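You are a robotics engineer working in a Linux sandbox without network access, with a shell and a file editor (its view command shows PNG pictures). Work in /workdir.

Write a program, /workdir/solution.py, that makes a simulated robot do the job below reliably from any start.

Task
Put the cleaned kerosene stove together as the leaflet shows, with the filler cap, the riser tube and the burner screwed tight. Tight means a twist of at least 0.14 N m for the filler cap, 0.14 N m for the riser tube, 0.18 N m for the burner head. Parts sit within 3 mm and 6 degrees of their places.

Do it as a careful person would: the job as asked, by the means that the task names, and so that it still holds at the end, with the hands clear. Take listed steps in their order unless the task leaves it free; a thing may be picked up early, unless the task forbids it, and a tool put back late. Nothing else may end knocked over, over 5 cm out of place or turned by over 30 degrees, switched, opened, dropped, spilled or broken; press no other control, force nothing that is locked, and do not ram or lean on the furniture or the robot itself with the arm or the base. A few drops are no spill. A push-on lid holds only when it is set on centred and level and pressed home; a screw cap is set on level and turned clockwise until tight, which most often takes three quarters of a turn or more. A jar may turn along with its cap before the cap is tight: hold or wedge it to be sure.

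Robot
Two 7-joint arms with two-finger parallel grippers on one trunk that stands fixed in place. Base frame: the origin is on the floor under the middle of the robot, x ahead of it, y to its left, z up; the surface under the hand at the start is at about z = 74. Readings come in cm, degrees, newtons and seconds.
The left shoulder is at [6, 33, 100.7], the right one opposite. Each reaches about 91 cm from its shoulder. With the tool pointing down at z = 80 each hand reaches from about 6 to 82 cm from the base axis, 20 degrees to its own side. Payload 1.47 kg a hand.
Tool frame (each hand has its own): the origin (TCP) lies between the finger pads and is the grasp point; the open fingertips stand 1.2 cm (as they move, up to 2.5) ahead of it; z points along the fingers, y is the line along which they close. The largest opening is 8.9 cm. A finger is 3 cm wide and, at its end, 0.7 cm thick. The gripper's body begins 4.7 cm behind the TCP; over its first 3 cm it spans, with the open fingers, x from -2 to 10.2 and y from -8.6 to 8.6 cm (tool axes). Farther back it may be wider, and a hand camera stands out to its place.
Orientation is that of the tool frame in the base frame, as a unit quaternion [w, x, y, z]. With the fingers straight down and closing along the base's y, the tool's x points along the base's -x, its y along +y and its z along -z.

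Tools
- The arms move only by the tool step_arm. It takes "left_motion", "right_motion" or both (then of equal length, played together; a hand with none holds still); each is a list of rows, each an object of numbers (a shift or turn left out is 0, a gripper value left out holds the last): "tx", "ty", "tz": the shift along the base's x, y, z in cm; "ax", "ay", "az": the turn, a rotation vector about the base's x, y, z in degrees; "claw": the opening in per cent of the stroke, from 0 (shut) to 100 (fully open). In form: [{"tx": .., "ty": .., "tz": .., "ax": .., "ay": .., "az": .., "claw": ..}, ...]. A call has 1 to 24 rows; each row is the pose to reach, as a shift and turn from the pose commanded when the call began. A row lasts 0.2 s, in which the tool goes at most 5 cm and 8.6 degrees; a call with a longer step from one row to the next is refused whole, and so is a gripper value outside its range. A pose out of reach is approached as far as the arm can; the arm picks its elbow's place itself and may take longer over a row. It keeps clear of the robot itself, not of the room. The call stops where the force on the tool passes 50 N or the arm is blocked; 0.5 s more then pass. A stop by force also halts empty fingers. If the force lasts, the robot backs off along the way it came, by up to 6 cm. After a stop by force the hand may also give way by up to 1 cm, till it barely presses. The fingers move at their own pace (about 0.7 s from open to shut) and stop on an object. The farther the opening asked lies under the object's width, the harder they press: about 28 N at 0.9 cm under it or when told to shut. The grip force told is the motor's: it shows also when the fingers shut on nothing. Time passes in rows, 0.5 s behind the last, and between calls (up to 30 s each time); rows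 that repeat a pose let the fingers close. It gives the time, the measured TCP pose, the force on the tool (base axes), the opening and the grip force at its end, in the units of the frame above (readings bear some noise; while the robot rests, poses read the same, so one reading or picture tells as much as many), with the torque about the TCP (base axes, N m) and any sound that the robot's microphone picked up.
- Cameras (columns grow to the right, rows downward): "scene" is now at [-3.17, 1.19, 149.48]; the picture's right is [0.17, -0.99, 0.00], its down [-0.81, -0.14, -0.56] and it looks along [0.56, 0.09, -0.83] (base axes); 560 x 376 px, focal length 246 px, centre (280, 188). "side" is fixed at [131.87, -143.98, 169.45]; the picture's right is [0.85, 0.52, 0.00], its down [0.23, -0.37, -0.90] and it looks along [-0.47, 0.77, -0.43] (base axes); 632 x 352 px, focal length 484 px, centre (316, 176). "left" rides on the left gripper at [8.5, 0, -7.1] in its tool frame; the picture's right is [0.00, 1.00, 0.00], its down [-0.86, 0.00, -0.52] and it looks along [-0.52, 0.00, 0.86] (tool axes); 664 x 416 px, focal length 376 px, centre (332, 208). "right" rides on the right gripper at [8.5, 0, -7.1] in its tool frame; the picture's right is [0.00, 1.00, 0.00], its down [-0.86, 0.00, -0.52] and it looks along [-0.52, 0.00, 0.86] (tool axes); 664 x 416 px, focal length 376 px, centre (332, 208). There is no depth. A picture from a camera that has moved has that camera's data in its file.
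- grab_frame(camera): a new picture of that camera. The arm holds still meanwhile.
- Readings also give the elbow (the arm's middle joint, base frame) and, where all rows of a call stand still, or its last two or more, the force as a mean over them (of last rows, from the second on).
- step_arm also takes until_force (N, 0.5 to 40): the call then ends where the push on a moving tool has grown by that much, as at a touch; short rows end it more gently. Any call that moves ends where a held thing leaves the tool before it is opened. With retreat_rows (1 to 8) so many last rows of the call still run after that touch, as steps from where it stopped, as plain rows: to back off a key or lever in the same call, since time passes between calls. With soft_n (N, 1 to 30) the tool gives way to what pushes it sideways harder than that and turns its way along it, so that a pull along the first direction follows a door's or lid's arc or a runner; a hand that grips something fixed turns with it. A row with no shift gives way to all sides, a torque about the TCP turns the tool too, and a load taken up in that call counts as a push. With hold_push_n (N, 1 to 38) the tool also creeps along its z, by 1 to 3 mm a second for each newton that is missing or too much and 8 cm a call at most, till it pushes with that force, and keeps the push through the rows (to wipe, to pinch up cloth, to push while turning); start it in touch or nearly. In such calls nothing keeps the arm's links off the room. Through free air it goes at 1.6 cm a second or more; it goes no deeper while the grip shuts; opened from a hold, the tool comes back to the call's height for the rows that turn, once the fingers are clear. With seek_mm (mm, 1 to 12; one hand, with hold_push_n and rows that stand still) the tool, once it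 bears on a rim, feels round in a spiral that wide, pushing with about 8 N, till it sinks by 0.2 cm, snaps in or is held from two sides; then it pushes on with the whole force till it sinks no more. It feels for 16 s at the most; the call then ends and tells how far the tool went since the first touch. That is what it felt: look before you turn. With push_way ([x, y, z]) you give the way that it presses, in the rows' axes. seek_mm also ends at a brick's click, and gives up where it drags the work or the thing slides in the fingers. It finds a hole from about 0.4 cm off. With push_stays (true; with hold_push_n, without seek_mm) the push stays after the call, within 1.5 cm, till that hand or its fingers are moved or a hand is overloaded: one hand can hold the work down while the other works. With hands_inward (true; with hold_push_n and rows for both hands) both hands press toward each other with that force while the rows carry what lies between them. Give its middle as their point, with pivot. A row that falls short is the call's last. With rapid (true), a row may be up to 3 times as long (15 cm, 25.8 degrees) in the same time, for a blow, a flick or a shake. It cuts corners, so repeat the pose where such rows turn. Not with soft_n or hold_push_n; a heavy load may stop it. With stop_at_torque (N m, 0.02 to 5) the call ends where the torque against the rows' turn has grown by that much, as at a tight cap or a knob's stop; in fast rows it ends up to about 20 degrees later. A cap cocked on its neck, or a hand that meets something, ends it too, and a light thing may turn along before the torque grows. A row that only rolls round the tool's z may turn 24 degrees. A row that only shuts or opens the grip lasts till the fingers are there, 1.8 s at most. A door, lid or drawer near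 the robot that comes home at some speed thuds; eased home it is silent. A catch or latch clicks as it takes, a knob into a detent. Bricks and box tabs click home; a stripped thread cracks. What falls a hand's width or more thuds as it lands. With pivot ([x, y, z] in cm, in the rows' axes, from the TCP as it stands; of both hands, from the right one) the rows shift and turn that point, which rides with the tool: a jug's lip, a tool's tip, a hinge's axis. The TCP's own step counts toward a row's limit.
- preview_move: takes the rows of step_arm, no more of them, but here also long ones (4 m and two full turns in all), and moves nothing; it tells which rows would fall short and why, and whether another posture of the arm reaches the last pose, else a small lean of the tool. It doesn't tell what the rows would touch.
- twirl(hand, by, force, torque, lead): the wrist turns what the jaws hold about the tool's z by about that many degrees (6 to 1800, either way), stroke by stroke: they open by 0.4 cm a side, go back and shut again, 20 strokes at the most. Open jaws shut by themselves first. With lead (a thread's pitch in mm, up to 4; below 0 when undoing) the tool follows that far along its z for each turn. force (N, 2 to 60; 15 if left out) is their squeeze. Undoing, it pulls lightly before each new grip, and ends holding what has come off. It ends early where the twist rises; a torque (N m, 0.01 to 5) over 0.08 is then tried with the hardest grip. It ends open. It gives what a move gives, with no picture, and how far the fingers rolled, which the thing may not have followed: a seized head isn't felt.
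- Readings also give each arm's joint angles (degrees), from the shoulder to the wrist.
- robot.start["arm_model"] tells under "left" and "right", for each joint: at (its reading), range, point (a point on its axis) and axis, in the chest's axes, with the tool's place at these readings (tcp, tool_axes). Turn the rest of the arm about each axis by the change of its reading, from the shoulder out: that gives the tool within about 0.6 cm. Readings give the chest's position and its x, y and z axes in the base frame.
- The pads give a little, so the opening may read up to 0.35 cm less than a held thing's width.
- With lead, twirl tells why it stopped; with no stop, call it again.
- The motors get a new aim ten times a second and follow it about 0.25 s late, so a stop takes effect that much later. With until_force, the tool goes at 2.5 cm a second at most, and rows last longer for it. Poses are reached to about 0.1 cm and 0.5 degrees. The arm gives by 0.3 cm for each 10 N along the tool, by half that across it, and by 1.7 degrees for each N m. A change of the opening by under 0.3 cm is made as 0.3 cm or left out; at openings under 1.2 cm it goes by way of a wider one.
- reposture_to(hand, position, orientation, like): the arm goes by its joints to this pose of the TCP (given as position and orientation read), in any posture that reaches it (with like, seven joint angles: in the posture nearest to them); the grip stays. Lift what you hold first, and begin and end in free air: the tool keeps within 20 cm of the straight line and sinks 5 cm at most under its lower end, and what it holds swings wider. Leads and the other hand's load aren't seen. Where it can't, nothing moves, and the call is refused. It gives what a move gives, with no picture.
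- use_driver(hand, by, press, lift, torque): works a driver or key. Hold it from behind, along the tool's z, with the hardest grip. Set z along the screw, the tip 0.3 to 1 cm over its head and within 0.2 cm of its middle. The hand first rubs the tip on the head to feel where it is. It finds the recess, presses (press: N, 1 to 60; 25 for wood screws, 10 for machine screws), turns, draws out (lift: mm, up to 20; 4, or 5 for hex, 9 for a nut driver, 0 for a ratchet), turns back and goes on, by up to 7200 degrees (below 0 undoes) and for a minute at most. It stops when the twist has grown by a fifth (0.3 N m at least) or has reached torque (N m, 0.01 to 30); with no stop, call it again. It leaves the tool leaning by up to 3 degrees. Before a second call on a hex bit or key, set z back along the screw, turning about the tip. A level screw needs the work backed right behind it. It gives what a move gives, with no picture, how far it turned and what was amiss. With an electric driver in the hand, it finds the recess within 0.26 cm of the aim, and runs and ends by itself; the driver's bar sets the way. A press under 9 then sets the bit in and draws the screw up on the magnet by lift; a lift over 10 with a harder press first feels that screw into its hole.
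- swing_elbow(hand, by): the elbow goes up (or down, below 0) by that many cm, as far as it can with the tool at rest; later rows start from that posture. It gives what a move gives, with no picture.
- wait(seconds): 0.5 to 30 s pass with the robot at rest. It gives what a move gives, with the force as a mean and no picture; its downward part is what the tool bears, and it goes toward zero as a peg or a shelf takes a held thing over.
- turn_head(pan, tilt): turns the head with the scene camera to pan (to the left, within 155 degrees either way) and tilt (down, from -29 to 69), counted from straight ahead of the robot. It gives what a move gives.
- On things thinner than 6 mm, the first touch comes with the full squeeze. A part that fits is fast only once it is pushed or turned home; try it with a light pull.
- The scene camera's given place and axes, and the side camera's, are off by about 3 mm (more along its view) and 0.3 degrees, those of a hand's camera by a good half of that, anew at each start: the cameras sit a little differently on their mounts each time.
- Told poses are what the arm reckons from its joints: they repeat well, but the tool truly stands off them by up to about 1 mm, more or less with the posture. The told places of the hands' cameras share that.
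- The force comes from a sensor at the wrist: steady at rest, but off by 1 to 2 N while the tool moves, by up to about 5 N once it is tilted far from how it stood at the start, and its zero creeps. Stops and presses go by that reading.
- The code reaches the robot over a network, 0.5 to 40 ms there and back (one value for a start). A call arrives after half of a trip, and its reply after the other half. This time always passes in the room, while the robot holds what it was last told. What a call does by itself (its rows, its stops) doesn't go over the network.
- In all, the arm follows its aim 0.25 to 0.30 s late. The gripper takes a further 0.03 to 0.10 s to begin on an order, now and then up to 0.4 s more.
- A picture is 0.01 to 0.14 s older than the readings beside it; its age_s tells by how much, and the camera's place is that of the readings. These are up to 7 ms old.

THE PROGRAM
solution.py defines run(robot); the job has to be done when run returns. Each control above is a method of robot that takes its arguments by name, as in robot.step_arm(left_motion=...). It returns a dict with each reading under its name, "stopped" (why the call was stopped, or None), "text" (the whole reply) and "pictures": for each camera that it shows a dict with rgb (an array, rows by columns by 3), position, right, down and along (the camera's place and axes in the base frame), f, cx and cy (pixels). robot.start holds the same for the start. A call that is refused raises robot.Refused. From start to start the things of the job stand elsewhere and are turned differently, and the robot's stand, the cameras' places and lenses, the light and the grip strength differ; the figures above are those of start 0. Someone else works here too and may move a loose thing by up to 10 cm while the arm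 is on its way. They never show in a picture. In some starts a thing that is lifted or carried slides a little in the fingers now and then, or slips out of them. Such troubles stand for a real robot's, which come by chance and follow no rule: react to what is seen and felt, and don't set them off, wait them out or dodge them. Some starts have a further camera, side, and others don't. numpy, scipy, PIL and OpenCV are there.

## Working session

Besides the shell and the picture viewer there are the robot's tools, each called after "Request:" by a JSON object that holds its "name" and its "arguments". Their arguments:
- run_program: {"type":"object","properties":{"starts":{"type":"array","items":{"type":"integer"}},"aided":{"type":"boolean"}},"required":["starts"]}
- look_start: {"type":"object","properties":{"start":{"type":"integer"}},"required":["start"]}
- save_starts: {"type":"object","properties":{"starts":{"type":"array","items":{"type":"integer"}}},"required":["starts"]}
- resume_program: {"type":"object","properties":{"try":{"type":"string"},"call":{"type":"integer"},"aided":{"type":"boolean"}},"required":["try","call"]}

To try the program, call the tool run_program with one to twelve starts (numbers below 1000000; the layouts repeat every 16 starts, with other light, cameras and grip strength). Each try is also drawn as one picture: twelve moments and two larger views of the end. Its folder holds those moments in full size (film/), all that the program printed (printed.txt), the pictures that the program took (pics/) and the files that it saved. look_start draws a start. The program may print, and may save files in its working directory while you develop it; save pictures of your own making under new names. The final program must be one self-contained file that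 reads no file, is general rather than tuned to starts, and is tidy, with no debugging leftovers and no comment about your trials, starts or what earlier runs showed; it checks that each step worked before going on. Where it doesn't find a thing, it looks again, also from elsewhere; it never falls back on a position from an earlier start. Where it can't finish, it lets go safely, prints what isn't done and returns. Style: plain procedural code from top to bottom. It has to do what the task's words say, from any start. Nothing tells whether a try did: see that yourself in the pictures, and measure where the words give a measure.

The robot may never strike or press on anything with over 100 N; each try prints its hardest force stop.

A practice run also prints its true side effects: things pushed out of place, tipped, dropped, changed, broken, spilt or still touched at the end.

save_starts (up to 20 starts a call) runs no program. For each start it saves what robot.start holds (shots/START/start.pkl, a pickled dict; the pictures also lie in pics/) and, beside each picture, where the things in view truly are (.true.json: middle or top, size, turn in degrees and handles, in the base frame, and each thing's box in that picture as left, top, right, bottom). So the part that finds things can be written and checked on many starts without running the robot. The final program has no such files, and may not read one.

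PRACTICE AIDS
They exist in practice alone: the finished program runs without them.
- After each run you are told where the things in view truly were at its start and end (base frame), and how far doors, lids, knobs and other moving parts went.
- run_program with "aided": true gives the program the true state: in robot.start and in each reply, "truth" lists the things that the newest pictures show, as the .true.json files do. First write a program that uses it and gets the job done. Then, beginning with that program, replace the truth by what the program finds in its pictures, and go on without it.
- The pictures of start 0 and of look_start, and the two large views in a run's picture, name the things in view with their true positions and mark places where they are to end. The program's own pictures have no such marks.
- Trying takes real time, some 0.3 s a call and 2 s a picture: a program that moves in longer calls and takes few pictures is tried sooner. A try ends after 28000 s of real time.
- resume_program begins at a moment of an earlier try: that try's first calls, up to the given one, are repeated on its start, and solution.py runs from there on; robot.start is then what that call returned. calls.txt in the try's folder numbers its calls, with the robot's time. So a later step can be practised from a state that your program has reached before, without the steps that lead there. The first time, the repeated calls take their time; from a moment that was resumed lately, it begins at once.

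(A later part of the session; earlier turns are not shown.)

```bash
cd /workdir && cat src/50_travel.py src/57_fallen.py && cat tmp/t17.py tmp/t43.py && cat dev/stress.py
```

```text
# -------------------------------------------------------------------- travel

NOTHING = np.array([[500.0, 0, 0]])
PARKED = {'left': pointing_down(-90, (24, 52, 112)), 'right': pointing_down(90, (24, -52, 112))}
SWEEPS = np.array([0.5, 0.5, 0.4, 0.4, 0.2, 0.2, 0.1])   # how far a degree of each joint counts
MARGINS = np.array([0.1, 0.1, 0.15, 0.15, 0.4, 0.4, 0.8, 0.8, 0.8, 1.2])


def hand_points(T, opening):
    boxes = [np.mgrid[tuple(slice(a, b, 1j * (2 + (b - a) // 1.5)) for a, b in zip(*corners))] for corners in hand_boxes(opening)]
    return apply(T, np.vstack([grid.reshape(3, -1).T for grid in boxes]))


def arm_points(hand, q, opening):
    """Points on the hand and the arm for the joint angles q."""
    T, _, joints = forward(hand, q)
    line = np.vstack([np.linspace(joints[a], joints[b], n) for a, b, n in ((1, 3, 7), (3, 4, 10), (4, 6, 4))] +
                     [np.linspace(joints[1], joints[1] - 25 * Z, 6)])
    ball = [6 * unit(d) for d in np.mgrid[-1:2, -1:2, -1:2].reshape(3, -1).T]
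    return np.r_[hand_points(T, opening), (line[:, None] + ball).reshape(-1, 3)]


def things(*but):
    """Points on all that is on the table, but for the named things."""
    but = [*but, *(STATE[hand]['load'] for hand in HANDS)]
    return np.vstack([STATE['clutter']] + [apply(T, POINTS[kind(name)]) for name, T in POSES.items() if name not in but])


def obstacles(hand):
    """Points on what the hand must keep clear of: the things, the other arm and its load."""
    beside, name = other(hand), STATE[other(hand)]['load']
    load = apply(tool(beside) @ STATE[beside]['grip'], POINTS[kind(name)]) if name else NOTHING
    return np.r_[things(), arm_points(beside, reading(beside, 'joint angles'), gap(beside)), load]


def surroundings(hand, *but):
    """A search tree of what the hand must keep clear of once the other one is parked, but for the named things."""
    return cKDTree(np.r_[things(*but), arm_points(other(hand), posture(other(hand), PARKED[other(hand)]), STROKE)])


def clearance(T, opening, points):
    """How far the hand at T is from the points and the table, beyond a margin for each of its parts."""
    boxes = hand_boxes(opening)
    own = apply(np.linalg.inv(T), points)
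    own = own[(np.abs(own - [0, 0, -12]) < [14, 13, 19]).all(1), None]
    apart = np.maximum(boxes[:, 0] - own, own - boxes[:, 1]).max(2).min(0, initial=4)
    above = T[2, 3] + np.minimum(boxes[:, 0] * T[2, :3], boxes[:, 1] * T[2, :3]).sum(1) - TABLE
    return (np.minimum(apart, above) - MARGINS).min()


def arm_clearance(hand, q, tree):
    """How far the forearm and the wrist are from the things, the table and the other shoulder's column."""
    T, _, joints = forward(hand, q)
    forearm = np.r_[np.linspace(joints[3], joints[4], 8), np.linspace(joints[4], joints[6], 3)]
    away = np.r_[forearm, apply(T, np.outer([0, -10, -20, -28], Z))] - SHOULDERS[other(hand)]
    column = np.linalg.norm(away - np.clip(away[:, 2:], -25, 9) * Z, axis=1).min()
    return min(tree.query(forearm, distance_upper_bound=20)[0].min() - 7, forearm[:, 2].min() - TABLE - 7, column - 20)


def mishaps(hand, T):
    """How often the hand has failed to get to a pose like T."""
    return sum(distance(T, P)[0] < 6.5 and distance(T, P)[1] < 20 for P in STATE[hand]['missed'])


def slack(name):
    """How far a part may slide in the fingers."""
    return 4.0 if name in LEGS else 1.0


def room_at(hand, T, opening, tree, sliding=False):
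    """The clearance of the hand and its load, if asked also after a slide."""
    room, name = clearance(T, opening, tree.data), STATE[hand]['load']
    if name:
        points = apply(T @ STATE[hand]['grip'], POINTS[kind(name)][::4])
        points = np.r_[points, points - slack(name) * Z] if sliding else points
        room = min(room, tree.query(points, distance_upper_bound=4)[0].min(), points[:, 2].min() - TABLE)
    return room


def ease(hand, T, openings, tree):
    """How well the hand can work at T, with room around and above it and the wrist far from its stops.

    None if it cannot.
    """
    if angle(T[:3, 2], -Z) > 82:
        return None
    room = min(clearance(T, opening, tree.data) for opening in openings)
    q = posture(hand, T) if room > 0 else None
    arm_room = 0 if q is None else arm_clearance(hand, q, tree)
    if arm_room < 1:
        return None
    back = T @ shift(0, 0, -5)
    if posture(hand, back) is None or min(clearance(shift(0, 0, up) @ back, max(openings), tree.data) for up in (0, 5, 12)) < 0.9:
        return None
    rolled, stretched = (q[6] / 220) ** 4, (np.linalg.norm(T[:3, 3] - SHOULDERS[hand]) / 110) ** 4
    folded, straight_wrist = (max(q[3] - 155, 0) / 25) ** 2, max(30 - abs(q[5]), 0) / 60
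    leaning, cramped = (angle(T[:3, 2], -Z) / 120) ** 2, max(3 - arm_room, 0) / 4
    return min(room, 0.3) - rolled - stretched - folded - straight_wrist - leaning - cramped - 0.5 * mishaps(hand, T)


def room_between(hand, a, b, tree):
    """The least clearance of the arm, the hand and its load on the way between two postures; it gives up under 0.8.

    A way that swings wide or low, or tips the load about, has none, because the robot would not take it.
    """
    steps = np.linspace(0, 1, int(np.abs(b - a) @ SWEEPS) + 2)
    A, B = forward(hand, a)[0], forward(hand, b)[0]
    line, least = np.linspace(A[:3, 3], B[:3, 3], 30), 9
    for share in np.concatenate([steps[k::4] for k in (2, 0, 1, 3)]):
        q = a + share * (b - a)
        T = forward(hand, q)[0]
        if np.linalg.norm(line - T[:3, 3], axis=1).min() > 18 or T[2, 3] < line[:, 2].min() - 4:
            return 0
        if STATE[hand]['load'] and angle(A[2, :3], T[2, :3]) + angle(T[2, :3], B[2, :3]) > angle(A[2, :3], B[2, :3]) + 35:
            return 0
        least = min(least, room_at(hand, T, gap(hand), tree, True), arm_clearance(hand, q, tree))
        if least < 0.8:
            break
    return least


def exits(hand, T, opening, tree, q=None):
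    """Poses straight above T, and from a tight spot also aslant, as far as there is room and reach.

    Each comes with its posture, which follows on from q if that is given.
    """
    found, room = [], room_at(hand, T, opening, tree)
    aslant = [-T[:3, 2]] + [unit(rot(Z, a) @ X + 0.5 * Z) for a in range(0, 360, 60)]
    for way, lengths in [(Z, (0, 3, 6, 10, 15, 21, 28, 36))] + [(way, (1.5, 3, 5, 8)) for way in aslant]:
        for length in lengths:
            P = shift(length * way) @ T
            there = posture(hand, P) if q is None else inverse(hand, P, q, 0, 0) if length else q
            if there is None or room_at(hand, P, opening, tree) < min(room, 0.5) - 0.2:
                break
            found.append((P, there))
        if way is Z and room >= 0.8 and len(found) >= 3 and arm_clearance(hand, found[0][1], tree) > 1.5:
            break
    return found


def detours(hand, A, B):
    """Lists of (pose, posture) to pass between A and B: none, one aside, or two with the fingers down to unwind the wrist."""
    halfway, across = between(A, B, 0.5), unit(np.cross(B[:3, 3] - A[:3, 3], Z))
    poses = [shift(across * aside + Z * up) @ P for P in ([halfway, upright(halfway)] if halfway[2, 2] > -0.95 else [halfway])
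             for aside in (0, 10, -10, 20, -20) for up in (4, 12, 20, 28)]
    found = [[]] + [[(P, q)] for P in poses for q in [posture(hand, P)] if q is not None]
    for up in (8, 18) if STATE[hand]['load'] and max(A[2, 2], B[2, 2]) > -0.95 else ():
        ends = ([shift(0, 0, up) @ upright(T) @ turn(Z, roll) for roll in (0, 50, -50)] for T in (A, B))
        firsts, seconds = ([(P, q) for P in some for q in [posture(hand, P)] if q is not None] for some in ends)
        found += [[first, second] for first in firsts for second in seconds]
    return found


def roundabout(hand, rises, falls, tree):
    """A way from one of the rises to one of the falls, through postures picked at random in free air; None if there is none."""
    chance, stops = np.random.default_rng(), rises + falls
    for R in Rotation.random(600, random_state=chance).as_matrix():
        P = frame(R, chance.uniform([22, -30, 98], [60, 30, 122]) + Y * SHOULDERS[hand] / 2)
        q = posture(hand, P) if R[2, 2] < -0.2 and room_at(hand, P, gap(hand), tree, True) > 2.2 else None
        if q is not None and q[3] < 155:
            stops.append((P, q))
    angles = np.array([q for _, q in stops])
    lengths, free = (np.abs(angles[:, None] - angles) @ SWEEPS + 5) ** 1.3, set()
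    for _ in range(300):
        totals, before, _ = dijkstra(lengths, indices=range(len(rises)), min_only=True, return_predecessors=True)
        way = [len(rises) + np.argmin(totals[len(rises):][:len(falls)])]
        while before[way[0]] >= 0:
            way.insert(0, before[way[0]])
        for i, j in zip(way, way[1:]):
            if (i, j) not in free and room_between(hand, angles[i], angles[j], tree) < 1.2:
                lengths[i, j] = np.inf
                break
            free.add((i, j))
        else:
            return [stops[k] for k in way] if len(way) > 1 else None
    return None


def clear_ways(hand, T, opening, tree, lowest):
    """Yields ways to T that go up, across, perhaps by a detour, and down, as lists of (pose, posture).

    They begin and end at the two lowest heights or above, as far as the arm reaches.
    """
    start = tool(hand)
    ends = exits(hand, start, gap(hand), tree, reading(hand, 'joint angles')), exits(hand, T, opening, tree)
    rises, falls = ([end for end in some if end[0][2, 3] > z - 0.5] or some[-1:] for some, z in zip(ends, lowest))
    ways = [[a, *detour, b] for detour in detours(hand, start, T) for a in rises for b in falls]
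    lengths = [np.linalg.norm(np.diff([start[:3, 3], *(P[:3, 3] for P, _ in way), T[:3, 3]], axis=0), axis=1).sum() + 6 * len(way)
               for way in ways]
    rooms, narrow = {}, []
    for k in np.argsort(lengths):
        while narrow and lengths[k] > lengths[narrow[0]] + 30:
            yield ways[narrow.pop(0)]
        room = 9
        for a, b in zip(ways[k], ways[k][1:]):
            if room >= 0.8 and (id(a), id(b)) not in rooms:
                rooms[id(a), id(b)] = room_between(hand, a[1], b[1], tree)
            room = min(room, rooms.get((id(a), id(b)), 0))
        if room >= 2:
            yield ways[k]
        elif room >= 0.8:
            narrow.append(k)
    yield from (ways[k] for k in narrow)
    yield roundabout(hand, rises, falls, tree) if falls else None


def jump(hand, T, q, splits=3):
    """Takes the arm by its joints to T, in shorter stages if the robot refuses. Returns whether it got there."""
    told = np.linalg.inv(STATE[hand]['bias']) @ T
    try:
        call('reposture_to', hand=hand, position=told[:3, 3].tolist(), like=q.tolist(),
             orientation=np.roll(Rotation.from_matrix(told[:3, :3]).as_quat(), 1).tolist())
    except STATE['robot'].Refused:
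        halfway = (reading(hand, 'joint angles') + q) / 2
        return splits > 0 and jump(hand, forward(hand, halfway)[0], halfway, splits - 1) and jump(hand, T, q, splits - 1)
    STATE[hand]['sent'] = told
    return distance(tool(hand), T)[0] < 1


def glide(hand, T, tree):
    """Takes the tool straight to T, if there is room and reach and it need not turn far. Returns whether it got there."""
    start = tool(hand)
    room = min(room_at(hand, between(start, T, share), gap(hand), tree, True) for share in np.linspace(0, 1, 40))
    if room < 0.8 or distance(start, T)[1] > 50:
        return False
    way = [row(T[:3, 3] - start[:3, 3], rotvec(T[:3, :3] @ start[:3, :3].T))]
    return 'fall short' not in STATE['robot'].preview_move(**{hand + '_motion': way})['text'] and not move(hand, T)


def go(hand, T, opening=None):
    """Takes the tool to T over or round what is in the way, and sets the opening before it comes down."""
    tree, heights = cKDTree(obstacles(hand)), np.array([tool(hand)[2, 3], T[2, 3]])
    for higher, skipped in (((0, 0), 0), ((3, 3), 0), ((6, 6), 0), ((10, 10), 0), ((10, 15), 3), ((0, 0), 6), ((0, 0), 20)):
        way = next(islice(clear_ways(hand, T, opening or gap(hand), tree, heights + higher), skipped, None), None)
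        if way is None:
            ways_out = exits(hand, tool(hand), gap(hand), tree, reading(hand, 'joint angles'))
            move(hand, max(ways_out, key=lambda out: min(room_at(hand, out[0], gap(hand), tree), arm_clearance(hand, out[1], tree)))[0])
            continue
        if distance(tool(hand), way[0][0])[0] > 0.3:
            move(hand, way[0][0])
        if all(jump(hand, P, q) or glide(hand, P, tree) for P, q in way[1:]):
            if opening and abs(opening - gap(hand)) > 0.15:
                set_gap(hand, opening)
            if distance(tool(hand), T)[0] < 0.3 or not move(hand, T):
                return
            break
    STATE[hand]['missed'].append(T)
    raise Trouble('the %s hand did not get through' % hand)


def park(hand):
    if distance(tool(hand), PARKED[hand])[0] > 3:
        go(hand, PARKED[hand])


def engage(hand):
    """Makes room for the hand by putting the other one aside."""
    park(other(hand))
    STATE['engaged'] = hand
# -------------------------------------------------------------- fallen parts


def relief(name):
    """A function that gives, over any points, the height of the top of all known things but the named one."""
    def cells(points):
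        return tuple(np.clip((points[..., k] + 100) / 0.6, 0, 399).astype(int) for k in (0, 1))

    points, heights = things(name), np.full((400, 400), TABLE)
    np.maximum.at(heights, cells(points), points[:, 2])
    return lambda points: heights[cells(points)]


def look_again(before):
    """Takes a picture from the same place as an earlier one. Only what has changed in it counts as fresh."""
    engage(before['hand'])
    go(before['hand'], before['tool'], before['gap'])
    view = look(before['hand'])
    return changes(view, before)


def changes(view, before):
    pixels = np.moveaxis(np.indices(view['fresh'].shape)[::-1], 0, -1)
    new, old = np.log(view['rgb'] + 80), np.log(sample(before['rgb'], project(before, on_level(view, pixels, TABLE))[0]) + 80)
    old += np.median(new - old, (0, 1))
    beyond = np.maximum(new - cv2.dilate(old, np.ones((3, 3))), cv2.erode(old, np.ones((3, 3))) - new).max(2)
    return {**view, 'fresh': cv2.dilate(np.float32(cv2.blur(beyond, (3, 3)) > 0.04), np.ones((7, 7)))}


def unexplained(name, view):
    """The view without the edges of all other known things."""
    fresh = np.ones_like(view['fresh'])
    for thing in POSES.keys() - {name}:
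        front = [hider for hider in among(thing, [view])[0]['hiders'] if hider[1] is not POSES[name]]
        columns, rows = np.int32(outline({**view, 'hiders': front}, SHAPES[kind(thing)], POSES[thing], 1.5)[1] + 0.5).T
        fresh[rows, columns] = 0
    return {**view, 'fresh': view['fresh'] * cv2.erode(fresh, np.ones((5, 5))), 'cues': {}}


def climb(name, views, centres, rotations, rounds):
    """Lets many poses of a thing's middle climb, each on its own, to likelier ones, and drops the worst round by round.

    Returns the poses that are left and differ, the best first.
    """
    chance, size = np.random.default_rng(0), np.ptp(SHAPES[name]['V'], axis=0).max()
    for count, tries, width, blur in rounds:
        change = chance.normal(0, width, (count, tries, 6)) * np.repeat([0.5, 1.6 / size], 3)
        change[:, 0] = 0
        centres = (centres[:count, None] + change[..., :3]).reshape(-1, 3)
        rotations = np.repeat(rotations[:count], tries, 0) @ Rotation.from_rotvec(change[..., 3:].reshape(-1, 3)).as_matrix()
        score = likeness(name, views, centres, rotations, blur, 1 + (blur > 2)).reshape(count, tries)
        best = (np.argmax(score, 1) + tries * np.arange(count))[np.argsort(-score.max(1))]
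        centres, rotations = centres[best], rotations[best]
    found, axes = [], [2] if name in PROFILES else [0, 2]
    for centre, R in zip(centres, rotations):
        T = frame(R, centre - R @ middle(name))
        if all(distance(T, P)[0] > 1 or max(angle(R[:, k], P[:3, k]) for k in axes) > 20 for P in found):
            found.append(T)
    return found


def tumbled(name, views, spots):
    """Likely poses of a part that lies where it was thought to, or near one of the spots, on or against things and turned in any way."""
    shape, chance, top = kind(name), np.random.default_rng(), relief(name)
    blur = 3 if name in SMALL else 6
    centres, rotations, scores = [], [], []
    for R in Rotation.random(400, random_state=chance).as_matrix():
        there = np.c_[spots[chance.choice(len(spots), 400)], np.zeros(400)]
        points = (POINTS[shape][::1 + len(POINTS[shape]) // 100] - middle(shape)) @ R.T
        there[:, 2] = (top(points + there[:, None]) - points[:, 2]).max(1) - 0.2
        centres, rotations = centres + [there], rotations + [np.broadcast_to(R, (400, 3, 3))]
        scores.append(likeness(shape, views, there, rotations[-1], blur, 2))
    order = np.argsort(-np.concatenate(scores))
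    found = [POSES[name]]
    found += climb(shape, views, np.vstack(centres)[order], np.vstack(rotations)[order],
                   [(2000, 15, 1.5, blur), (1000, 20, 1, 3), (500, 30, 0.7, 3), (250, 40, 0.5, 2), (120, 50, 0.35, 1)])
    if name in LEGS:
        ways = np.array([T @ shift(0, 0, 9.5) @ turn(X, flip) @ turn(Z, roll) @ shift(0, 0, slide - 9.5)
                         for T in found[:5] for flip in (0, 180) for roll in range(0, 360, 30) for slide in (-3, -1.5, 0, 1.5, 3)])
        found = climb(shape, views, (ways @ [*middle(shape), 1])[:, :3], ways[:, :3, :3],
                      [(len(ways), 30, 0.7, 2), (len(ways) // 2, 40, 0.5, 2), (60, 100, 0.3, 1), (40, 100, 0.2, 1)])
    return found[:8]


def locate(name, views, spot):
    """The likeliest pose of a part that fell over the spot, and its merit. It may lie anywhere on the ground, or propped up near by."""
    shape, views, found = kind(name), [unexplained(name, view) for view in views], []
    flat = [T for T, _ in candidates(shape, views, np.r_[TOP, STAND])]
    for k, T in enumerate(flat + tumbled(name, views, near(spot, 14 if name in SMALL else 20))):
        if name.endswith('ring') and T[2, 2] < 0:
            T = T @ shift(2 * middle(shape)) @ turn(X, 180)
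        T, support = fit(SHAPES[shape], T, among(name, views), [0.4] * 3 + [6] * 3, (6, 3, 2))
        like = likeness(shape, views, apply(T, middle(shape))[None], T[None, :3, :3], 1)[0]
        log('   guess', k < len(flat), apply(T, middle(shape)), T[:3, 2], round(support, 2), round(like, 2))
        found.append((T, np.sqrt(support * max(like, 0)) + 0.03 * (k < len(flat))))
    return max(found, key=lambda f: f[1])


def recover(name):
    """Finds a part that has fallen: back where it was, on its seat, or elsewhere, which a closer look then has to bear out."""
    source, left = STATE['fallen'][name]
    points = apply(left, POINTS[kind(name)])
    POSES[name] = shift(0, 0, min((relief(name)(points) - points[:, 2]).max(), 0)) @ left
    spot, views = centre_of(name), look_at(name)
    T, merit = max((refit(name, T, views) for T in (source, rest_on_seat(name))), key=lambda f: f[1])
    if merit < FOUND:
        views += [look_again(view) for view in STATE['overview']]
        for _ in range(3):
            T, merit = locate(name, views, spot)
            if merit < 0.2 or np.linalg.norm(apply(T, middle(kind(name))) - centre_of(name)) < 1:
                break
            POSES[name] = T
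            views += look_at(name)
    if merit < LIKELY:
        raise Trouble('the %s was not found' % name)
    POSES[name] = T
    STATE['lost'].remove(name)


def settled(name, T):
    """The pose of a part at rest on the ground, if it all but lies so; else T, raised a little if it dips into the ground."""
    spot, points = apply(T, middle(kind(name)))[:2], POINTS[kind(name)]
    for rest in rests(kind(name)):
        P = laid(name, spot, swing(T[:3, :3] @ rest[2], Z) @ T[:3, :3])
        if np.abs(apply(P, points) - apply(T, points)).max() < 0.45:
            return P
    return shift(0, 0, np.clip(laid(name, spot, T[:3, :3])[2, 3] - T[2, 3], 0, 0.3)) @ T


def reversed_cap(T):
    return T @ shift(0, 0, 1.45) @ turn(X, 180)


def wrong_way_round(name, T, views):
    """Whether the views show the hole of a fallen filler cap at its other end, which its outline does not tell."""
    def hole_shown(P):
        open_to = [view for view in views if angle(P[:3, 3] - view['T'][:3, 3], P[:3, 2]) < 78]
        return fit(SHAPES['filler hole'], P, open_to, [0.1] * 3 + [1] * 3, (4, 2, 2))[1] or 0.33

    return name == 'filler cap' and name in STATE['fallen'] and hole_shown(reversed_cap(T)) > hole_shown(T)
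import sys
argv=sys.argv[:]; __name__='x'
exec(open('/workdir/dev/fake.py').read())
def from_cp(run,cp):
    s,p,_,st0=pickle.load(open(f'/workdir/runs/{run}/cp_{cp}.pkl','rb'))
    P,c,st=pickle.load(open(f'/workdir/tmp/scene{int(run.split("start")[1])%16}.pkl','rb')); st.update(st0)
    POSES.clear(); POSES.update(p); STATE.update(s); r=Fake(st); STATE['robot']=r; OUT.clear()
    r.q={h:posture(h,PARKED[h]) for h in HANDS}; STATE['now']=r.reply()
    for h in HANDS: STATE[h].update({'bias':np.eye(4),'sent':told_pose(h),'load':None})
_rb=roundabout
def roundabout(h,a,b,t):
    t0=time.time(); w=_rb(h,a,b,t); OUT.append(f"\n RB {time.time()-t0:.1f}s "+(" ".join(f"{P[:3,3].round()}{q.round()}" for P,q in w) if w else "None")); return w
if argv[1:]:
    from_cp(argv[1],argv[2]); VERB=1
    print(persist(mount,argv[3],tries=3),' '.join(OUT))
import sys; sys.argv=sys.argv[:1]
exec(open('/workdir/tmp/t17.py').read())
from_cp('037_start173','done_pump_plunger')
picture=json.load(open('runs/036_start173/pics/184_left.json'))
axes = Rotation.from_matrix(np.array([picture['right'], picture['down'], picture['along']]).T).as_matrix()
T = frame(axes, picture['position']) @ np.linalg.inv(TOLD_MOUNT['left']); name='riser tube'
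T=shift(-0.6,0,1)@T; r=STATE['robot']; r.q['left']=posture('left',T); r.g['left']=r.w['left']=2.64; STATE['now']=r.reply()
STATE['left'].update({'load':name,'grip':np.linalg.inv(grasps(name)[0][1]),'held at':2.64,'sent':told_pose('left')}); STATE['engaged']='left'
print(arm_clearance('left',r.q['left'],cKDTree(obstacles('left'))))
t0=time.time(); print(persist(mount,name,tries=2),' '.join(OUT),time.time()-t0)
from_cp('037_start173','done_pump_plunger'); VERB=1; print(persist(mount,name,tries=2),' '.join(OUT))
from_cp('037_start171','done_filler_cap'); print(persist(mount,'pump plunger',tries=2),' '.join(OUT))
for yaw in (0,70,180,250):
    from_cp('037_start171','done_filler_cap'); POSES['pump plunger']=laid('pump plunger',[8.8,9.2],rot(Z,yaw)@rests('pump plunger')[1]); print(persist(mount,'pump plunger',tries=2),' '.join(OUT))
# kinematic stress test: layouts with the tank and the parts shifted at random. usage: stress.py "layouts" seed share
import sys
argv=sys.argv[:]; __name__='x'
exec(open('/workdir/dev/fake.py').read())
_rb=roundabout
def roundabout(h,a,b,t):
    w=_rb(h,a,b,t); OUT.append(f"(RB {CUR[0][:6]} {len(w) if w else None})"); return w
for s in eval(argv[1]):
    rng=np.random.default_rng(1000*int(argv[2])+s)
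    def change(name):
        if name==ORDER[0]:
            T=POSES['tank']; POSES['tank']=frame(rot(Z,rng.normal(0,2))@T[:3,:3],T[:3,3]+[*rng.normal(0,.4,2),0])
        if name in LEGS or propped(name): return
        far=10 if rng.random()<float(argv[3]) else 0.4
        for _ in range(50):
            spot=centre_of(name)[:2]+(rot(Z,rng.uniform(0,360))@X)[:2]*far*rng.uniform(.4,1)
            T=laid(name,spot,rot(Z,rng.normal(0,3*far))@POSES[name][:3,:3])
            p=things(name); p=p[p[:,2]>TABLE+PLATE+.9]
            if cKDTree(p[:,:2]).query(apply(T,POINTS[name])[:,:2])[0].min()>0.5 and spot[0]>25:
                POSES[name]=T
                if far>1: OUT.append(f'{{{name[:7]} {spot.round()}}}')
                return
    print(trial(s,change),flush=True)
```

```bash
cd /workdir && cat src/55_survey.py && ls runs | tail -15 && cat dev/fake.py
```

```text
# ------------------------------------------------------------ finding things

STATIONS = {'right': [(44, -33, 90, 12), (34, -18, 0, 22), (44, 0, -80, 15), (55, -14, 140, 22)],
            'left': [(48, 42, -90, 12), (36, 26, 0, 22), (46, 8, 80, 15), (57, 30, -140, 22)]}
SMALL = ('filler cap', 'spirit cup', 'burner head', 'riser tube', 'flame cap', 'flame ring', 'pump plunger')
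TOP = np.mgrid[16:84:0.8, -56:62:0.8].reshape(2, -1).T
STAND = np.mgrid[4:16:0.8, -24:24:0.8].reshape(2, -1).T   # the robot's plate between its arms, which is level with the table
SURE, FOUND, LIKELY = 0.5, 0.35, 0.3   # merits of a sighting


def centre_of(name):
    return apply(POSES[name], middle(kind(name)))


def near(centre, radius):
    spots = np.mgrid[-radius:radius + 0.1:0.6, -radius:radius + 0.1:0.6].reshape(2, -1).T
    return spots[np.linalg.norm(spots, axis=1) <= radius] + centre[:2]


def vacant(name, spots):
    """The spots that no other thing is known to take up."""
    others = [apply(T, POINTS[kind(thing)]) for thing, T in POSES.items() if thing != name]
    points = np.vstack([p[(p[:, 2] > TABLE + PLATE + 0.3) & (p[:, 2] < TABLE + 6)] for p in others])
    spots = spots[cKDTree(points[:, :2]).query(spots, distance_upper_bound=1)[0] > 0.7]
    return spots[cKDTree(STATE['clutter'][:, :2]).query(spots, distance_upper_bound=2)[0] > 1.5]


def find_clutter(views, least):
    """Points that fill the large, light things which are no part of the stove, such as the leaflet.

    Those that cover less than least cm2 are left out.
    """
    grid = np.mgrid[30:105:2, -70:70:2, TABLE + 0.5:TABLE + 29:2].transpose(1, 2, 3, 0)
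    seen, empty = np.zeros((2, *grid.shape[:3]), bool)
    for view in views:
        maps = cues_at(view, 1, np.indices(view['fresh'].shape)[::-1])
        light = (maps[..., BRASS] > 0.5) | (maps[..., DARK] < np.median(maps[..., DARK][maps[..., PLAIN] > 0]) - 0.7)
        light = cv2.morphologyEx(np.float32(light), cv2.MORPH_CLOSE, np.ones((25, 25)))
        u = project(view, grid)[0]
        plain = cues_at(view, 1, np.moveaxis(u, -1, 0))[..., PLAIN] > 0
        seen |= plain
        empty |= plain & (sample(light, u) < 0.5)
    feet = grid[:, :, 0]
    stove = cKDTree(np.vstack([apply(T, POINTS[kind(name)])[:, :2] for name, T in POSES.items()]))
    footprint = ndimage.binary_opening((seen & ~empty)[..., 0] & (stove.query(feet[..., :2])[0] > 3), np.ones((3, 3)))
    labels = ndimage.label(footprint)[0]
    footprint &= 4 * np.bincount(labels.ravel())[labels] >= least
    return np.r_[grid[footprint[..., None] & ~empty], NOTHING]


def overview(hand):
    """Pictures of the hand's half of the table from high above it, from other places each time."""
    engage(hand)
    aside = rot(Z, 130 * STATE['surveys']) @ X * 6 * (STATE['surveys'] > 0)
    views = []
    for (x, y, azimuth, slant), opening in zip(STATIONS[hand], (STROKE, 6.5, 4.0, STROKE)):
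        go(hand, camera_pose(hand, aside + (x, y, TABLE), azimuth, slant, 45), opening)
        views.append(look(hand))
    return views


def record(name, T):
    """Takes T as a thing's pose. The parts that are on the tank go along with it."""
    if name == 'tank' and name in POSES:
        change = T @ np.linalg.inv(POSES[name])
        POSES.update({part: change @ POSES[part] for part in STATE['mounted']})
    POSES[name] = T


def find(name, views, spots):
    """Finds a thing near one of the spots. A doubtful sighting counts only till there is a better one."""
    T, merit = candidates(name, views, spots)[0]
    if merit > LIKELY or name not in (*POSES, 'tank', 'rack'):
        record(name, T)
        note(name, merit)


def find_all(views):
    """Finds all that is not on the stove yet. The board, which is hard to tell from the table, is sought round the pan ring."""
    find('rack', views, TOP)
    if not ('tank' in POSES and find_stove(views)):
        find('tank', views, TOP)
    if not {'tank', 'rack'} <= POSES.keys():
        raise Trouble('the tank and the rack were not both found')
    if 'pan ring' not in STATE['taken']:
        find('pan ring', views, TOP)
        find('board', views, near(centre_of('pan ring'), 19))
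        find('pan ring', views, near(centre_of('pan ring'), 2))
    POSES.update({leg: POSES['rack'] @ slot for leg, slot in zip(LEGS, RACK_SLOTS) if leg not in STATE['taken']})
    STATE['clutter'] = find_clutter(views, 160)
    for name in SMALL:
        if name not in STATE['mounted']:
            find(name, views, vacant(name, TOP))
    STATE['clutter'] = find_clutter(views, 36)


def survey():
    """Looks over the whole table with both hands and finds the things on it."""
    views = []
    for hand in HANDS:
        views += overview(hand)
        if not STATE['surveys']:
            calibrate(hand, views[-4:])
    STATE['surveys'] += 1
    find_all(views)
    STATE['overview'] = [{**view, 'cues': {}} for view in views]


def among(name, views):
    """The views with all the things that may hide the named one."""
    but = (name, *PLATES, *(STATE[hand]['load'] for hand in HANDS))
    others = [(SHAPES[kind(thing)], T) for thing, T in POSES.items() if thing not in but]
    return [{**view, 'hiders': view['hiders'] + others} for view in views]


def viewpoints(hand, name):
    """Two tool poses from which the hand sees a thing from different sides, and their merit, which is -9 if there are none."""
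    range_, slant = {'pan ring': (32, 30), 'leg': (30, 45), 'tank': (34, 25)}.get(kind(name), (22, 35))
    tree, poses, azimuth = surroundings(hand), {}, heading(tool(hand)[:3, 0])
    opening = gap(hand) if STATE[hand]['load'] else STROKE
    for aside in range(-180, 180, 30):
        for cost, (farther, flatter) in enumerate(((0, 0), (5, -10), (0, 15), (11, -20), (8, 20), (0, 30), (18, -25), (28, -25))):
            T = camera_pose(hand, centre_of(name), azimuth + aside, slant + flatter, range_ + farther)
            merit = ease(hand, T, [opening], tree) if room_at(hand, T, opening, tree) > 2.2 else None
            if merit is not None:
                poses[aside] = (merit - cost / 8, T)
                break
    pairs = [(poses[a][0] + poses[b][0] - abs(a) / 1000 - abs(abs(a - b) - 90) / 100, a, b)
             for a in poses for b in poses if 0 < abs(a - b) <= 150]
    merit, *sides = max(pairs, default=[-9])
    return merit, [poses[aside][1] for aside in sides]


def look_at(name):
    """Two pictures of a thing from different sides, taken by the hand that is best placed."""
    plans = {hand: viewpoints(hand, name) for hand in HANDS}
    hand = max(HANDS, key=lambda hand: plans[hand][0] + 0.3 * (hand == STATE['engaged']))
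    if not plans[hand][1]:
        raise Trouble('neither hand can look at the %s' % name)
    engage(hand)
    views = []
    for T in plans[hand][1]:
        go(hand, T, None if STATE[hand]['load'] else STROKE)
        views.append(look(hand))
    return views


def best_fit(shape, starts, views, spread, reach):
    """The best of the fits from several starting poses, of which the first is more likely than the others."""
    fits = [fit(shape, T, views, spread, reach) for T in starts]
    return fits[np.argmax([support + 0.05 * (k == 0) for k, (_, support) in enumerate(fits)])]


def polish(name, T, views, steps, spread, reach=(4, 2.5, 2)):
    """Fits a part from T and from poses shifted by the steps either way, since thin walls have edges close together."""
    starts = [T] + [shift(side * step) @ T for step in steps for side in (1, -1)]
    return best_fit(SHAPES[kind(name)], starts, views, spread, reach)


def refit(name, T, views):
    """Fits a part that does not lie on the ground, allowing that it sits higher than was thought, or askew."""
    ups = [T @ shift(0, 0, up) for up in (0, 0.5, 1.1)]
    lean = min(10, 60 / np.ptp(SHAPES[kind(name)]['V'], axis=0).max())
    starts = ups + [ups[1] @ turn(rot(Z, a) @ X, lean) for a in range(0, 360, 90)]
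    spread = [0.25, 0.25, 0.3, lean / 2, lean / 2, 0.01 if name in PROFILES else 3]
    return best_fit(SHAPES[kind(name)], starts, among(name, views), spread, (8, 4, 2.5, 2))


def propped(name):
    """Whether a part was last seen in the rack or on the stove."""
    return name in STATE['fallen'] or (abs(POSES[name][2, 2]) > 0.9 if name in LEGS else centre_of(name)[2] > TABLE + 6)


def sight(name):
    """Finds a loose part anew: where it was last seen, then round there, then on the whole table."""
    for _ in range(4):
        if name in STATE['lost']:
            recover(name)
        views, before = look_at(name), centre_of(name)
        T, merit = refit(name, POSES[name], views) if propped(name) else candidates(kind(name), views, near(before, 1.8))[0]
        if merit < (LIKELY if propped(name) else SURE):
            T, merit = max(candidates(kind(name), views, vacant(name, near(before, 14)))[:1] + [(T, merit)], key=lambda f: f[1])
        if merit > LIKELY:
            POSES[name] = T
        if merit > LIKELY and abs(T[2, 2]) < 0.995:
            POSES[name] = polish(name, T, among(name, views), 0.3 * np.eye(3), [0.3] * 3 + [3] * 3)[0]
        if wrong_way_round(name, POSES[name], views):
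            POSES[name] = reversed_cap(POSES[name])
        if name in STATE['fallen']:
            POSES[name] = settled(name, POSES[name])
        note(name, merit)
        moved = np.linalg.norm(centre_of(name) - before)
        if merit > LIKELY and moved < 0.5 or merit > 0.42 and moved < 3:
            return
        if merit <= LIKELY and name in STATE['taken']:
            STATE['fallen'].setdefault(name, (POSES[name], POSES[name]))
            STATE['lost'].add(name)
        elif merit <= LIKELY:
            survey()
    raise Trouble('the %s was not found' % name)


def find_stove(views, but=None):
    """Fits the tank, with the parts that sit firmly on it but the named one, to the views. Returns whether they show it there."""
    before, firm = POSES['tank'], ['tank'] + [name for name in STATE['mounted'] if name in SMALL and name != but]
    loose = [(SHAPES[kind(name)], POSES[name]) for name in STATE['mounted'] if name not in firm]
    shape = mesh(*[(apply(np.linalg.inv(before) @ POSES[name], V), F) for name in firm for V, F in SOLIDS[name]])
    level = frame(rot(Z, heading(before[:3, 0])), [*before[:2, 3], TABLE])
    T, support = best_fit(shape, [level @ turn(Z, a) for a in (0, 6, -6, 12, -12)],
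                          [{**view, 'hiders': view['hiders'] + loose} for view in views], [0.4, 0.4, 0.1, 0.05, 0.05, 3], (8, 4, 2.5, 2))
    if support > 0.25:
        record('tank', T)
    note('tank', support)
    return support > 0.25


def seek_stove():
    """Looks for the tank round where it was last seen."""
    for _ in range(2):
        views = look_at('tank')
        T, merit = candidates('tank', views, near(centre_of('tank'), 13))[0]
        if merit > 0.2:
            record('tank', T)
        if find_stove(views):
            return
    raise Trouble('the tank was not found')
036_start179
036_start185
037_start171
037_start173
037_start174
038_start187
038_start189
038_start190
038_start191
038_start192
038_start193
038_start194
038_start195
038_start196
038_start197
# kinematic stand-in for the robot: tests planning and travel, with perfect perception
exec(open('/workdir/dev/data.py').read())
import traceback, os
OUT=[]; VERB=os.environ.get('VERB')
def log(*a):
    if a[0] in ('TROUBLE',): OUT.append('\n   !! '+str(a[1]))
    if a[0]=='plan' and (a[2]<0.2 or a[-1] or VERB): OUT.append(f"[{CUR[0][:7]} {a[1][0]} m{a[2]} w{a[3]} t{a[6]} L{a[8]}{' VIA'*a[9]}]")
    if a[0]=='turning': OUT.append(f"<{a[2][0]}{a[4]}>")
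def note(*a): pass
def checkpoint(*a): pass
CUR=['']
class Fake:
    class Refused(Exception): pass
    def __init__(s,st):
        s.start=st; s.q={h:np.array(st[h+'_joint angles'],float) for h in HANDS}; s.g={h:8.89 for h in HANDS}; s.w={h:0 for h in HANDS}; s.t=0; s.n=0; s.low={}
    def reply(s,stopped=None):
        r={'stopped':stopped,'text':'','time_s':s.t}; s.n+=1
        for h in HANDS:
            T=forward(h,s.q[h])[0]
            r.update({h+'_position':T[:3,3],h+'_orientation':np.roll(Rotation.from_matrix(T[:3,:3]).as_quat(),1),h+'_finger_gap':s.g[h],h+'_joint angles':s.q[h].copy(),h+'_force':np.zeros(3),h+'_wrist_torque':np.zeros(3)})
        return r
    def step_arm(s,left_motion=None,right_motion=None,**o):
        h='left' if left_motion else 'right'; rows=left_motion or right_motion; T0=forward(h,s.q[h])[0]; s.t+=.5+.2*len(rows)
        assert len(rows)<=24
        for r in rows:
            T=frame(Rotation.from_rotvec([r['ax'],r['ay'],r['az']],degrees=True).as_matrix()@T0[:3,:3],T0[:3,3]+[r['tx'],r['ty'],r['tz']])
            q=inverse(h,T,s.q[h],0,0)
            if q is None: OUT.append(f'\n   ~~ row falls short {CUR[0]} {h} {T[:3,3].round()} {s.q[h].round()} '+' '.join(f.name for f in traceback.extract_stack()[-6:-3])); break
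            s.q[h]=q
            if 'claw' in r: s.g[h]=max(r['claw']*STROKE/100,min(s.w[h],s.g[h]))
        if 'until_force' not in o and 'stop_at_torque' not in o and 'tank' in POSES:
            ot=arm_points(other(h),s.q[other(h)],s.g[other(h)])
            c=min(clearance(shift(0,0,50)@forward(h,s.q[h])[0],s.g[h],ot+50*Z)+1,arm_clearance(h,s.q[h],cKDTree(ot))+1)
            if c<1.1: OUT.append(f'\n   ~~ arms close {c:.1f} {CUR[0]} {h} {forward(h,s.q[h])[0][:3,3].round()} {forward(other(h),s.q[other(h)])[0][:3,3].round()} hand {clearance(forward(h,s.q[h])[0],s.g[h],ot):.1f} '+' '.join(f.name for f in traceback.extract_stack()[-8:-4]))
        return s.reply()
    def preview_move(s,**a): return {'text':''}
    def reposture_to(s,hand,position,orientation,like):
        P=np.array([forward(hand,s.q[hand]+(np.array(like)-s.q[hand])*t)[0][:3,3] for t in np.linspace(0,1,25)])
        if cKDTree(np.linspace(P[0],P[-1],50)).query(P)[0].max()>20 or min(P[0,2],P[-1,2])-P[:,2].min()>5: OUT.append('\n  ~~ corridor')
        if like[3]>165: OUT.append(f'(q4 {like[3]:.0f} {CUR[0][:6]})')
        s.t+=1+np.abs(np.array(like)-s.q[hand]).max()/60; s.q[hand]=np.array(like); return s.reply()
def look(hand): return {'hiders':[],'T':tool(hand),'hand':hand,'tool':tool(hand)}
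def in_hand(*a): return 1
def find_stove(*a): return True
def refit(name,T,views): return T,1
def polish(name,T,*a): return T,1
def candidates(name,views,spots): return [(POSES[CUR[0]],1)]
def among(name,views): return views
def survey():
    for h in HANDS: overview(h)
_take,_hold,_stroke,_letgo=take,hold_tank,stroke,let_go
def take(name,plan): STATE['robot'].w[plan['hand']]=plan['width']; _take(name,plan)
def hold_tank(hand,T,w): STATE['robot'].w[hand]=w; STATE['robot'].w[other(hand)]=GRIPS[CUR[0]][0][0]; _hold(hand,T,w)
def stroke(hand,span,pace,wanted):
    t,f=_stroke(hand,span,pace,wanted); return t,0.3*((np.linalg.inv(seat(CUR[0]))@POSES[CUR[0]])[2,3]<0.1)
def lower(hand,goal,force,beyond):
    move(hand,carry_to(hand,goal),until_force=3); return 0
_lay=lay_down
def lay_down(hand,places):
    name=STATE[hand]['load']; _lay(hand,places)
    if not propped(name): POSES[name]=laid(name,centre_of(name)[:2],POSES[name][:3,:3])
_mount=mount
def mount(name): CUR[0]=name; _mount(name)
def trial(s,change=None,order=None):
    global ORDER
    P,c,st=pickle.load(open(f'/workdir/tmp/scene{s}.pkl','rb'))
    POSES.clear(); POSES.update(P); OUT.clear(); r=Fake(st); t0=time.time()
    STATE.update(robot=r,clutter=np.r_[c,NOTHING],surveys=0,mounted=[],taken=set(),fallen={},lost=set(),tried=Counter(),engaged='right'); STATE['now']=r.reply()
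    for h in HANDS: STATE[h]={'bias':np.eye(4),'mount':TOLD_MOUNT[h],'sent':told_pose(h),'missed':[],'load':None,'holds tank':False}
    for h in HANDS: move(h,shift(0,0,max(0,108-tool(h)[2,3]))@tool(h))
    if not order: survey()
    for name in ORDER:
        if order and name not in order:
            if ORDER.index(name)>ORDER.index(order[-1]): break
            POSES[name]=seat(name); STATE['mounted'].append(name); continue
        if change: change(name)
        if persist(mount,name,tries=3): OUT.append('\n   FAILED '+name); r.q={h:posture(h,PARKED[h]) for h in HANDS}; STATE['now']=r.reply(); [STATE[h].update({'load':None,'holds tank':False}) for h in HANDS]; POSES[name]=seat(name); STATE['mounted']=list(ORDER[:ORDER.index(name)+1])
    persist(clear_hands)
    return f'{s}: sim {r.t:.0f}s {r.n} calls cpu {time.time()-t0:.0f}s '+' '.join(OUT)
_go=go
def go(hand,T,opening=None):
    try: _go(hand,T,opening)
    except Trouble as e:
        tree=cKDTree(obstacles(hand))
        r=exits(hand,tool(hand),gap(hand),tree,reading(hand,'joint angles')); f=exits(hand,T,opening or gap(hand),tree)
        g=lambda c:[(round(float(P[2,3]),1),round(float(room_at(hand,P,gap(hand),tree)),2),round(float(arm_clearance(hand,q,tree)),1)) for P,q in c]
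        OUT.append(f"\n   GO FAIL {[x.name for x in traceback.extract_stack()[-4:-1]]} from {tool(hand)[:3,3].round(1)} {tool(hand)[:3,2].round(2)} {reading(hand,'joint angles').round()} to {T[:3,3].round(1)} {T[:3,2].round(2)} {posture(hand,T)}\n      rises {g(r)}\n      falls {g(f)}")
        raise
_print=print
def print(*a,**k):
    if not str(a[0]).startswith('Trouble'): _print(*a,**k)
if __name__=='__main__':
    for s in eval(sys.argv[1]): print(trial(s),flush=True)
```

```bash
cd /workdir && export OMP_NUM_THREADS=1 && tail -40 runs/038_start196/log.txt | cut -c1-200; ls runs/038_start196 | head -30; cat src/40_arms.py
```

```text
   guess False [29.5  30.18 75.68] [-0.32  0.94 -0.15] 0.26 0.44
   guess False [27.09 33.9  73.09] [ 0.53 -0.37  0.76] 0.16 0.36
   guess False [28.87 32.75 75.75] [-0.39  0.18 -0.9 ] 0.18 0.36
172 repo l  p[25.56 30.1  91.67] f[ 0.4 -0.1  0.2] m[ 0.    0.07 -0.01] g8.89/0 
173 look left
174 repo l  p[29.26 26.51 91.73] f[0.3 0.3 0.3] m[-0.04  0.06 -0.01] g8.89/0 
175 look left
  seen pump plunger 0.49 [29.37 30.2  75.09] tilt 84.0 
TROUBLE there is no way to take the pump plunger
176 repo l  p[29.3  26.43 91.53] f[0.1 0.  0.1] m[0.   0.02 0.  ] g8.89/0 
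177 look left
178 repo l  p[25.63 30.17 91.59] f[0.4 0.1 0.2] m[-0.02  0.06 -0.01] g8.89/0 
179 look left
  seen pump plunger 0.5 [29.39 30.21 75.09] tilt 84.0 
TROUBLE there is no way to take the pump plunger
180 repo l  p[25.64 30.17 91.6 ] f[0.4 0.1 0.1] m[-0.03  0.06 -0.01] g8.89/0 
181 look left
182 repo l  p[29.32 26.48 91.59] f[0.1 0.2 0. ] m[-0.03  0.03  0.  ] g8.89/0 
183 look left
  seen pump plunger 0.5 [29.39 30.21 75.09] tilt 84.0 
TROUBLE there is no way to take the pump plunger
184 repo l  p[29.35 26.42 91.58] f[0.2 0.3 0.2] m[-0.04  0.04 -0.01] g8.89/0 
185 look left
186 repo l  p[25.63 30.1  91.58] f[ 0.   0.1 -0.1] m[-0.02  0.   -0.01] g8.89/0 
187 look left
  seen pump plunger 0.49 [29.37 30.17 75.09] tilt 84.0 
TROUBLE there is no way to take the pump plunger
188 repo l  p[25.62 30.1  91.57] f[ 0.  -0.1  0.1] m[-0.01 -0.01 -0.01] g8.89/0 
189 look left
190 repo l  p[29.27 26.49 91.53] f[0.1 0.1 0.4] m[-0.01  0.02 -0.01] g8.89/0 
191 look left
  seen pump plunger 0.51 [29.38 30.18 75.09] tilt 84.0 
TROUBLE there is no way to take the pump plunger
192 repo l  p[29.27 26.48 91.53] f[0.2 0.5 0.3] m[-0.07  0.03 -0.01] g8.89/0 
193 look left
194 repo l  p[25.59 30.07 91.58] f[0.  0.1 0.4] m[-0.04 -0.01 -0.01] g8.89/0 
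195 look left
  seen pump plunger 0.53 [29.39 30.2  75.09] tilt 84.0 
TROUBLE there is no way to take the pump plunger
196 repo l  p[ 23.92  52.01 112.03] f[-0.2  0.7  0.5] m[-0.08  0.   -0.02] g8.89/0 
calls.txt
cp_done_filler_cap.pkl
cp_put_filler_cap.pkl
cp_surveyed.pkl
film
film.png
log.txt
pics
printed.txt
solution.py
v005.pkl
v008.pkl
v011.pkl
v014.pkl
v017.pkl
v020.pkl
v023.pkl
v026.pkl
v028.pkl
v030.pkl
v035.pkl
v041.pkl
v043.pkl
v051.pkl
v058.pkl
v060.pkl
v117.pkl
v119.pkl
v123.pkl
v125.pkl
# ---------------------------------------------------------------------- arms

HANDS = ('left', 'right')
CAMERA_AXES = Rotation.from_matrix(np.array([[0, 1, 0], [-0.8563, 0, -0.5165], [-0.5165, 0, 0.8563]]).T).as_matrix()
SHOULDERS = {'left': np.array([6, 33, 100.7]), 'right': np.array([6, -33, 100.7])}
STROKE = 8.89


def other(hand):
    return HANDS[1 - HANDS.index(hand)]


class Trouble(Exception):
    """A step did not work out; the message says which."""


def call(control, **arguments):
    """Works one of the robot's controls and checks that the hands still hold their loads."""
    STATE['now'] = getattr(STATE['robot'], control)(**arguments)
    for hand in HANDS:
        name = STATE[hand]['load']
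        if name and gap(hand) < STATE[hand]['held at'] - min(0.45, 0.6 * STATE[hand]['held at']):
            STATE[hand]['load'] = None
            STATE['fallen'][name] = POSES[name], tool(hand) @ STATE[hand]['grip']
            STATE['lost'].add(name)
            raise Trouble('the %s slipped out of the fingers' % name)
    return STATE['now']


def reading(hand, what):
    return np.array(STATE['now'][hand + '_' + what], float)


def gap(hand):
    return float(reading(hand, 'finger_gap'))


def told_pose(hand):
    return frame(Rotation.from_quat(np.roll(reading(hand, 'orientation'), -1)).as_matrix(), reading(hand, 'position'))


def tool(hand):
    """The tool's pose, in the same reckoning as the hand's last picture."""
    return STATE[hand]['bias'] @ told_pose(hand)


def pointing_down(azimuth, p=(0, 0, 0)):
    """The tool pose with the fingers straight down and the camera toward the azimuth."""
    return frame(rot(Z, azimuth) @ rot(X, 180), p)


def upright(T):
    """The tool pose swung so that the fingers point straight down."""
    return frame(swing(T[:3, 2], -Z) @ T[:3, :3], T[:3, 3])


def forward(hand, q):
    """The tool's pose, the joints' axes and points on them, for the joint angles q."""
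    model = STATE['robot'].start['arm_model'][hand]
    R, t = np.eye(3), np.array(STATE['robot'].start['chest position'])
    axes, points = np.array(model['axis']), np.array(model['point'])
    for i, change in enumerate(np.radians(q - np.array(model['at']))):
        after = R @ cv2.Rodrigues(axes[i] * change)[0]
        at = R @ points[i] + t
        R, t = after, at - after @ points[i]
        axes[i], points[i] = R @ axes[i], at
    return frame(R @ np.array(model['tool_axes']).T, R @ model['tcp'] + t), axes, points


def limits(hand):
    return np.array(STATE['robot'].start['arm_model'][hand]['range']).T


def inverse(hand, T, q, relax=25, spare=4):
    """Joint angles near q that reach T, eased toward a plain posture; None if there are none."""
    low, high = limits(hand)
    q = np.array(q, float)
    for i in range(relax + 12):
        now, axes, points = forward(hand, q)
        error = np.r_[(T[:3, 3] - now[:3, 3]) / 30, cv2.Rodrigues(T[:3, :3] @ now[:3, :3].T)[0].ravel()]
        if i >= relax and np.linalg.norm(error) < 2e-3:
            return q if (q > low + spare).all() and (q < high - spare).all() else None
        J = np.r_[np.cross(axes, now[:3, 3] - points).T / 30, axes.T]
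        solve = J.T @ np.linalg.inv(J @ J.T + 1e-3 * np.eye(6))
        step = solve @ error
        if i < relax:
            pull = np.maximum(low + 30 - q, 0) - np.maximum(q - high + 30, 0) - q * [0, 0, 0.3, 0, 0.05, 0, 0]
            step += (np.eye(7) - solve @ J) @ np.radians(pull)
        q += np.degrees(step * min(1, 0.5 / (np.abs(step).max() + 1e-9)))
        if i < relax:
            q[4::2] = (q[4::2] + 180) % 360 - 180
    return None


def posture(hand, T):
    """Plain elbow-up joint angles for the tool pose T, or None."""
    side = 1 if hand == 'right' else -1
    wrist = apply(T, [0, 0, -24]) - SHOULDERS[hand]
    if np.linalg.norm(wrist) > 80:
        return None
    toward = heading(wrist)
    roll = (side * (toward - heading(upright(T)[:3, 0])) + 180) % 360 - 180
    q = inverse(hand, T, [side * toward, -10, 0, 120, 0, 70, roll])
    if q is None or abs(q[4]) < 115:
        return q
    flipped = inverse(hand, T, [*q[:4], q[4] - 180 * np.sign(q[4]), -q[5], q[6] - 180 * np.sign(q[6])])
    return q if flipped is None else flipped


def between(A, B, share):
    R = Rotation.from_rotvec(rotvec(B[:3, :3] @ A[:3, :3].T) * share, degrees=True).as_matrix()
    return frame(R @ A[:3, :3], A[:3, 3] + share * (B[:3, 3] - A[:3, 3]))


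def distance(A, B):
    """The shift and the turn from one pose to another."""
    return np.linalg.norm(A[:3, 3] - B[:3, 3]), np.linalg.norm(rotvec(B[:3, :3] @ A[:3, :3].T))


def row(way=(0, 0, 0), spin=(0, 0, 0), opening=None):
    values = dict(zip(('tx', 'ty', 'tz', 'ax', 'ay', 'az'), map(float, np.r_[way, spin])))
    if opening is not None:
        values['claw'] = float(np.clip(100 * opening / STROKE, 0, 100))
    return values


def ordered(hand):
    """The pose that the next rows count from: the one that the tool was last sent to, if it is there."""
    off, turned = distance(STATE[hand]['sent'], told_pose(hand))
    return STATE[hand]['sent'] if off < 0.15 and turned < 0.6 else told_pose(hand)


def play(hand, rows, **options):
    start, last = ordered(hand), list(rows[-1].values())
    reply = call('step_arm', **{hand + '_motion': rows}, **options)
    end = frame(cv2.Rodrigues(np.radians(last[3:6]))[0] @ start[:3, :3], start[:3, 3] + last[:3])
    STATE[hand]['sent'] = told_pose(hand) if reply['stopped'] else end
    return reply


def move(hand, T, pace=2.5, opening=None, **options):
    """Moves the tool straight to T at pace cm a row. Returns why it did not get there, or None."""
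    start = STATE[hand]['bias'] @ ordered(hand)
    way, spin = T[:3, 3] - start[:3, 3], rotvec(T[:3, :3] @ start[:3, :3].T)
    count = int(max(1, np.linalg.norm(way) / pace + 0.99, np.linalg.norm(spin) / 7 + 0.99))
    shares = np.r_[0, np.arange(1, count + 1) / count, 1]
    if pace > 1 and count > 1:
        shares = np.r_[0, np.arange(0.4, count) / count, 1, 1]
    for k in range(0, len(shares) - 1, 24):
        reply = play(hand, [row(way * s, spin * s, opening) for s in shares[k + 1:k + 25] - shares[k]], **options)
        if reply['stopped']:
            return reply['stopped']
    return 'it fell short' if distance(tool(hand), T)[0] > 1 else None


def set_gap(hand, opening):
    play(hand, [row(opening=opening)] * 2)
```

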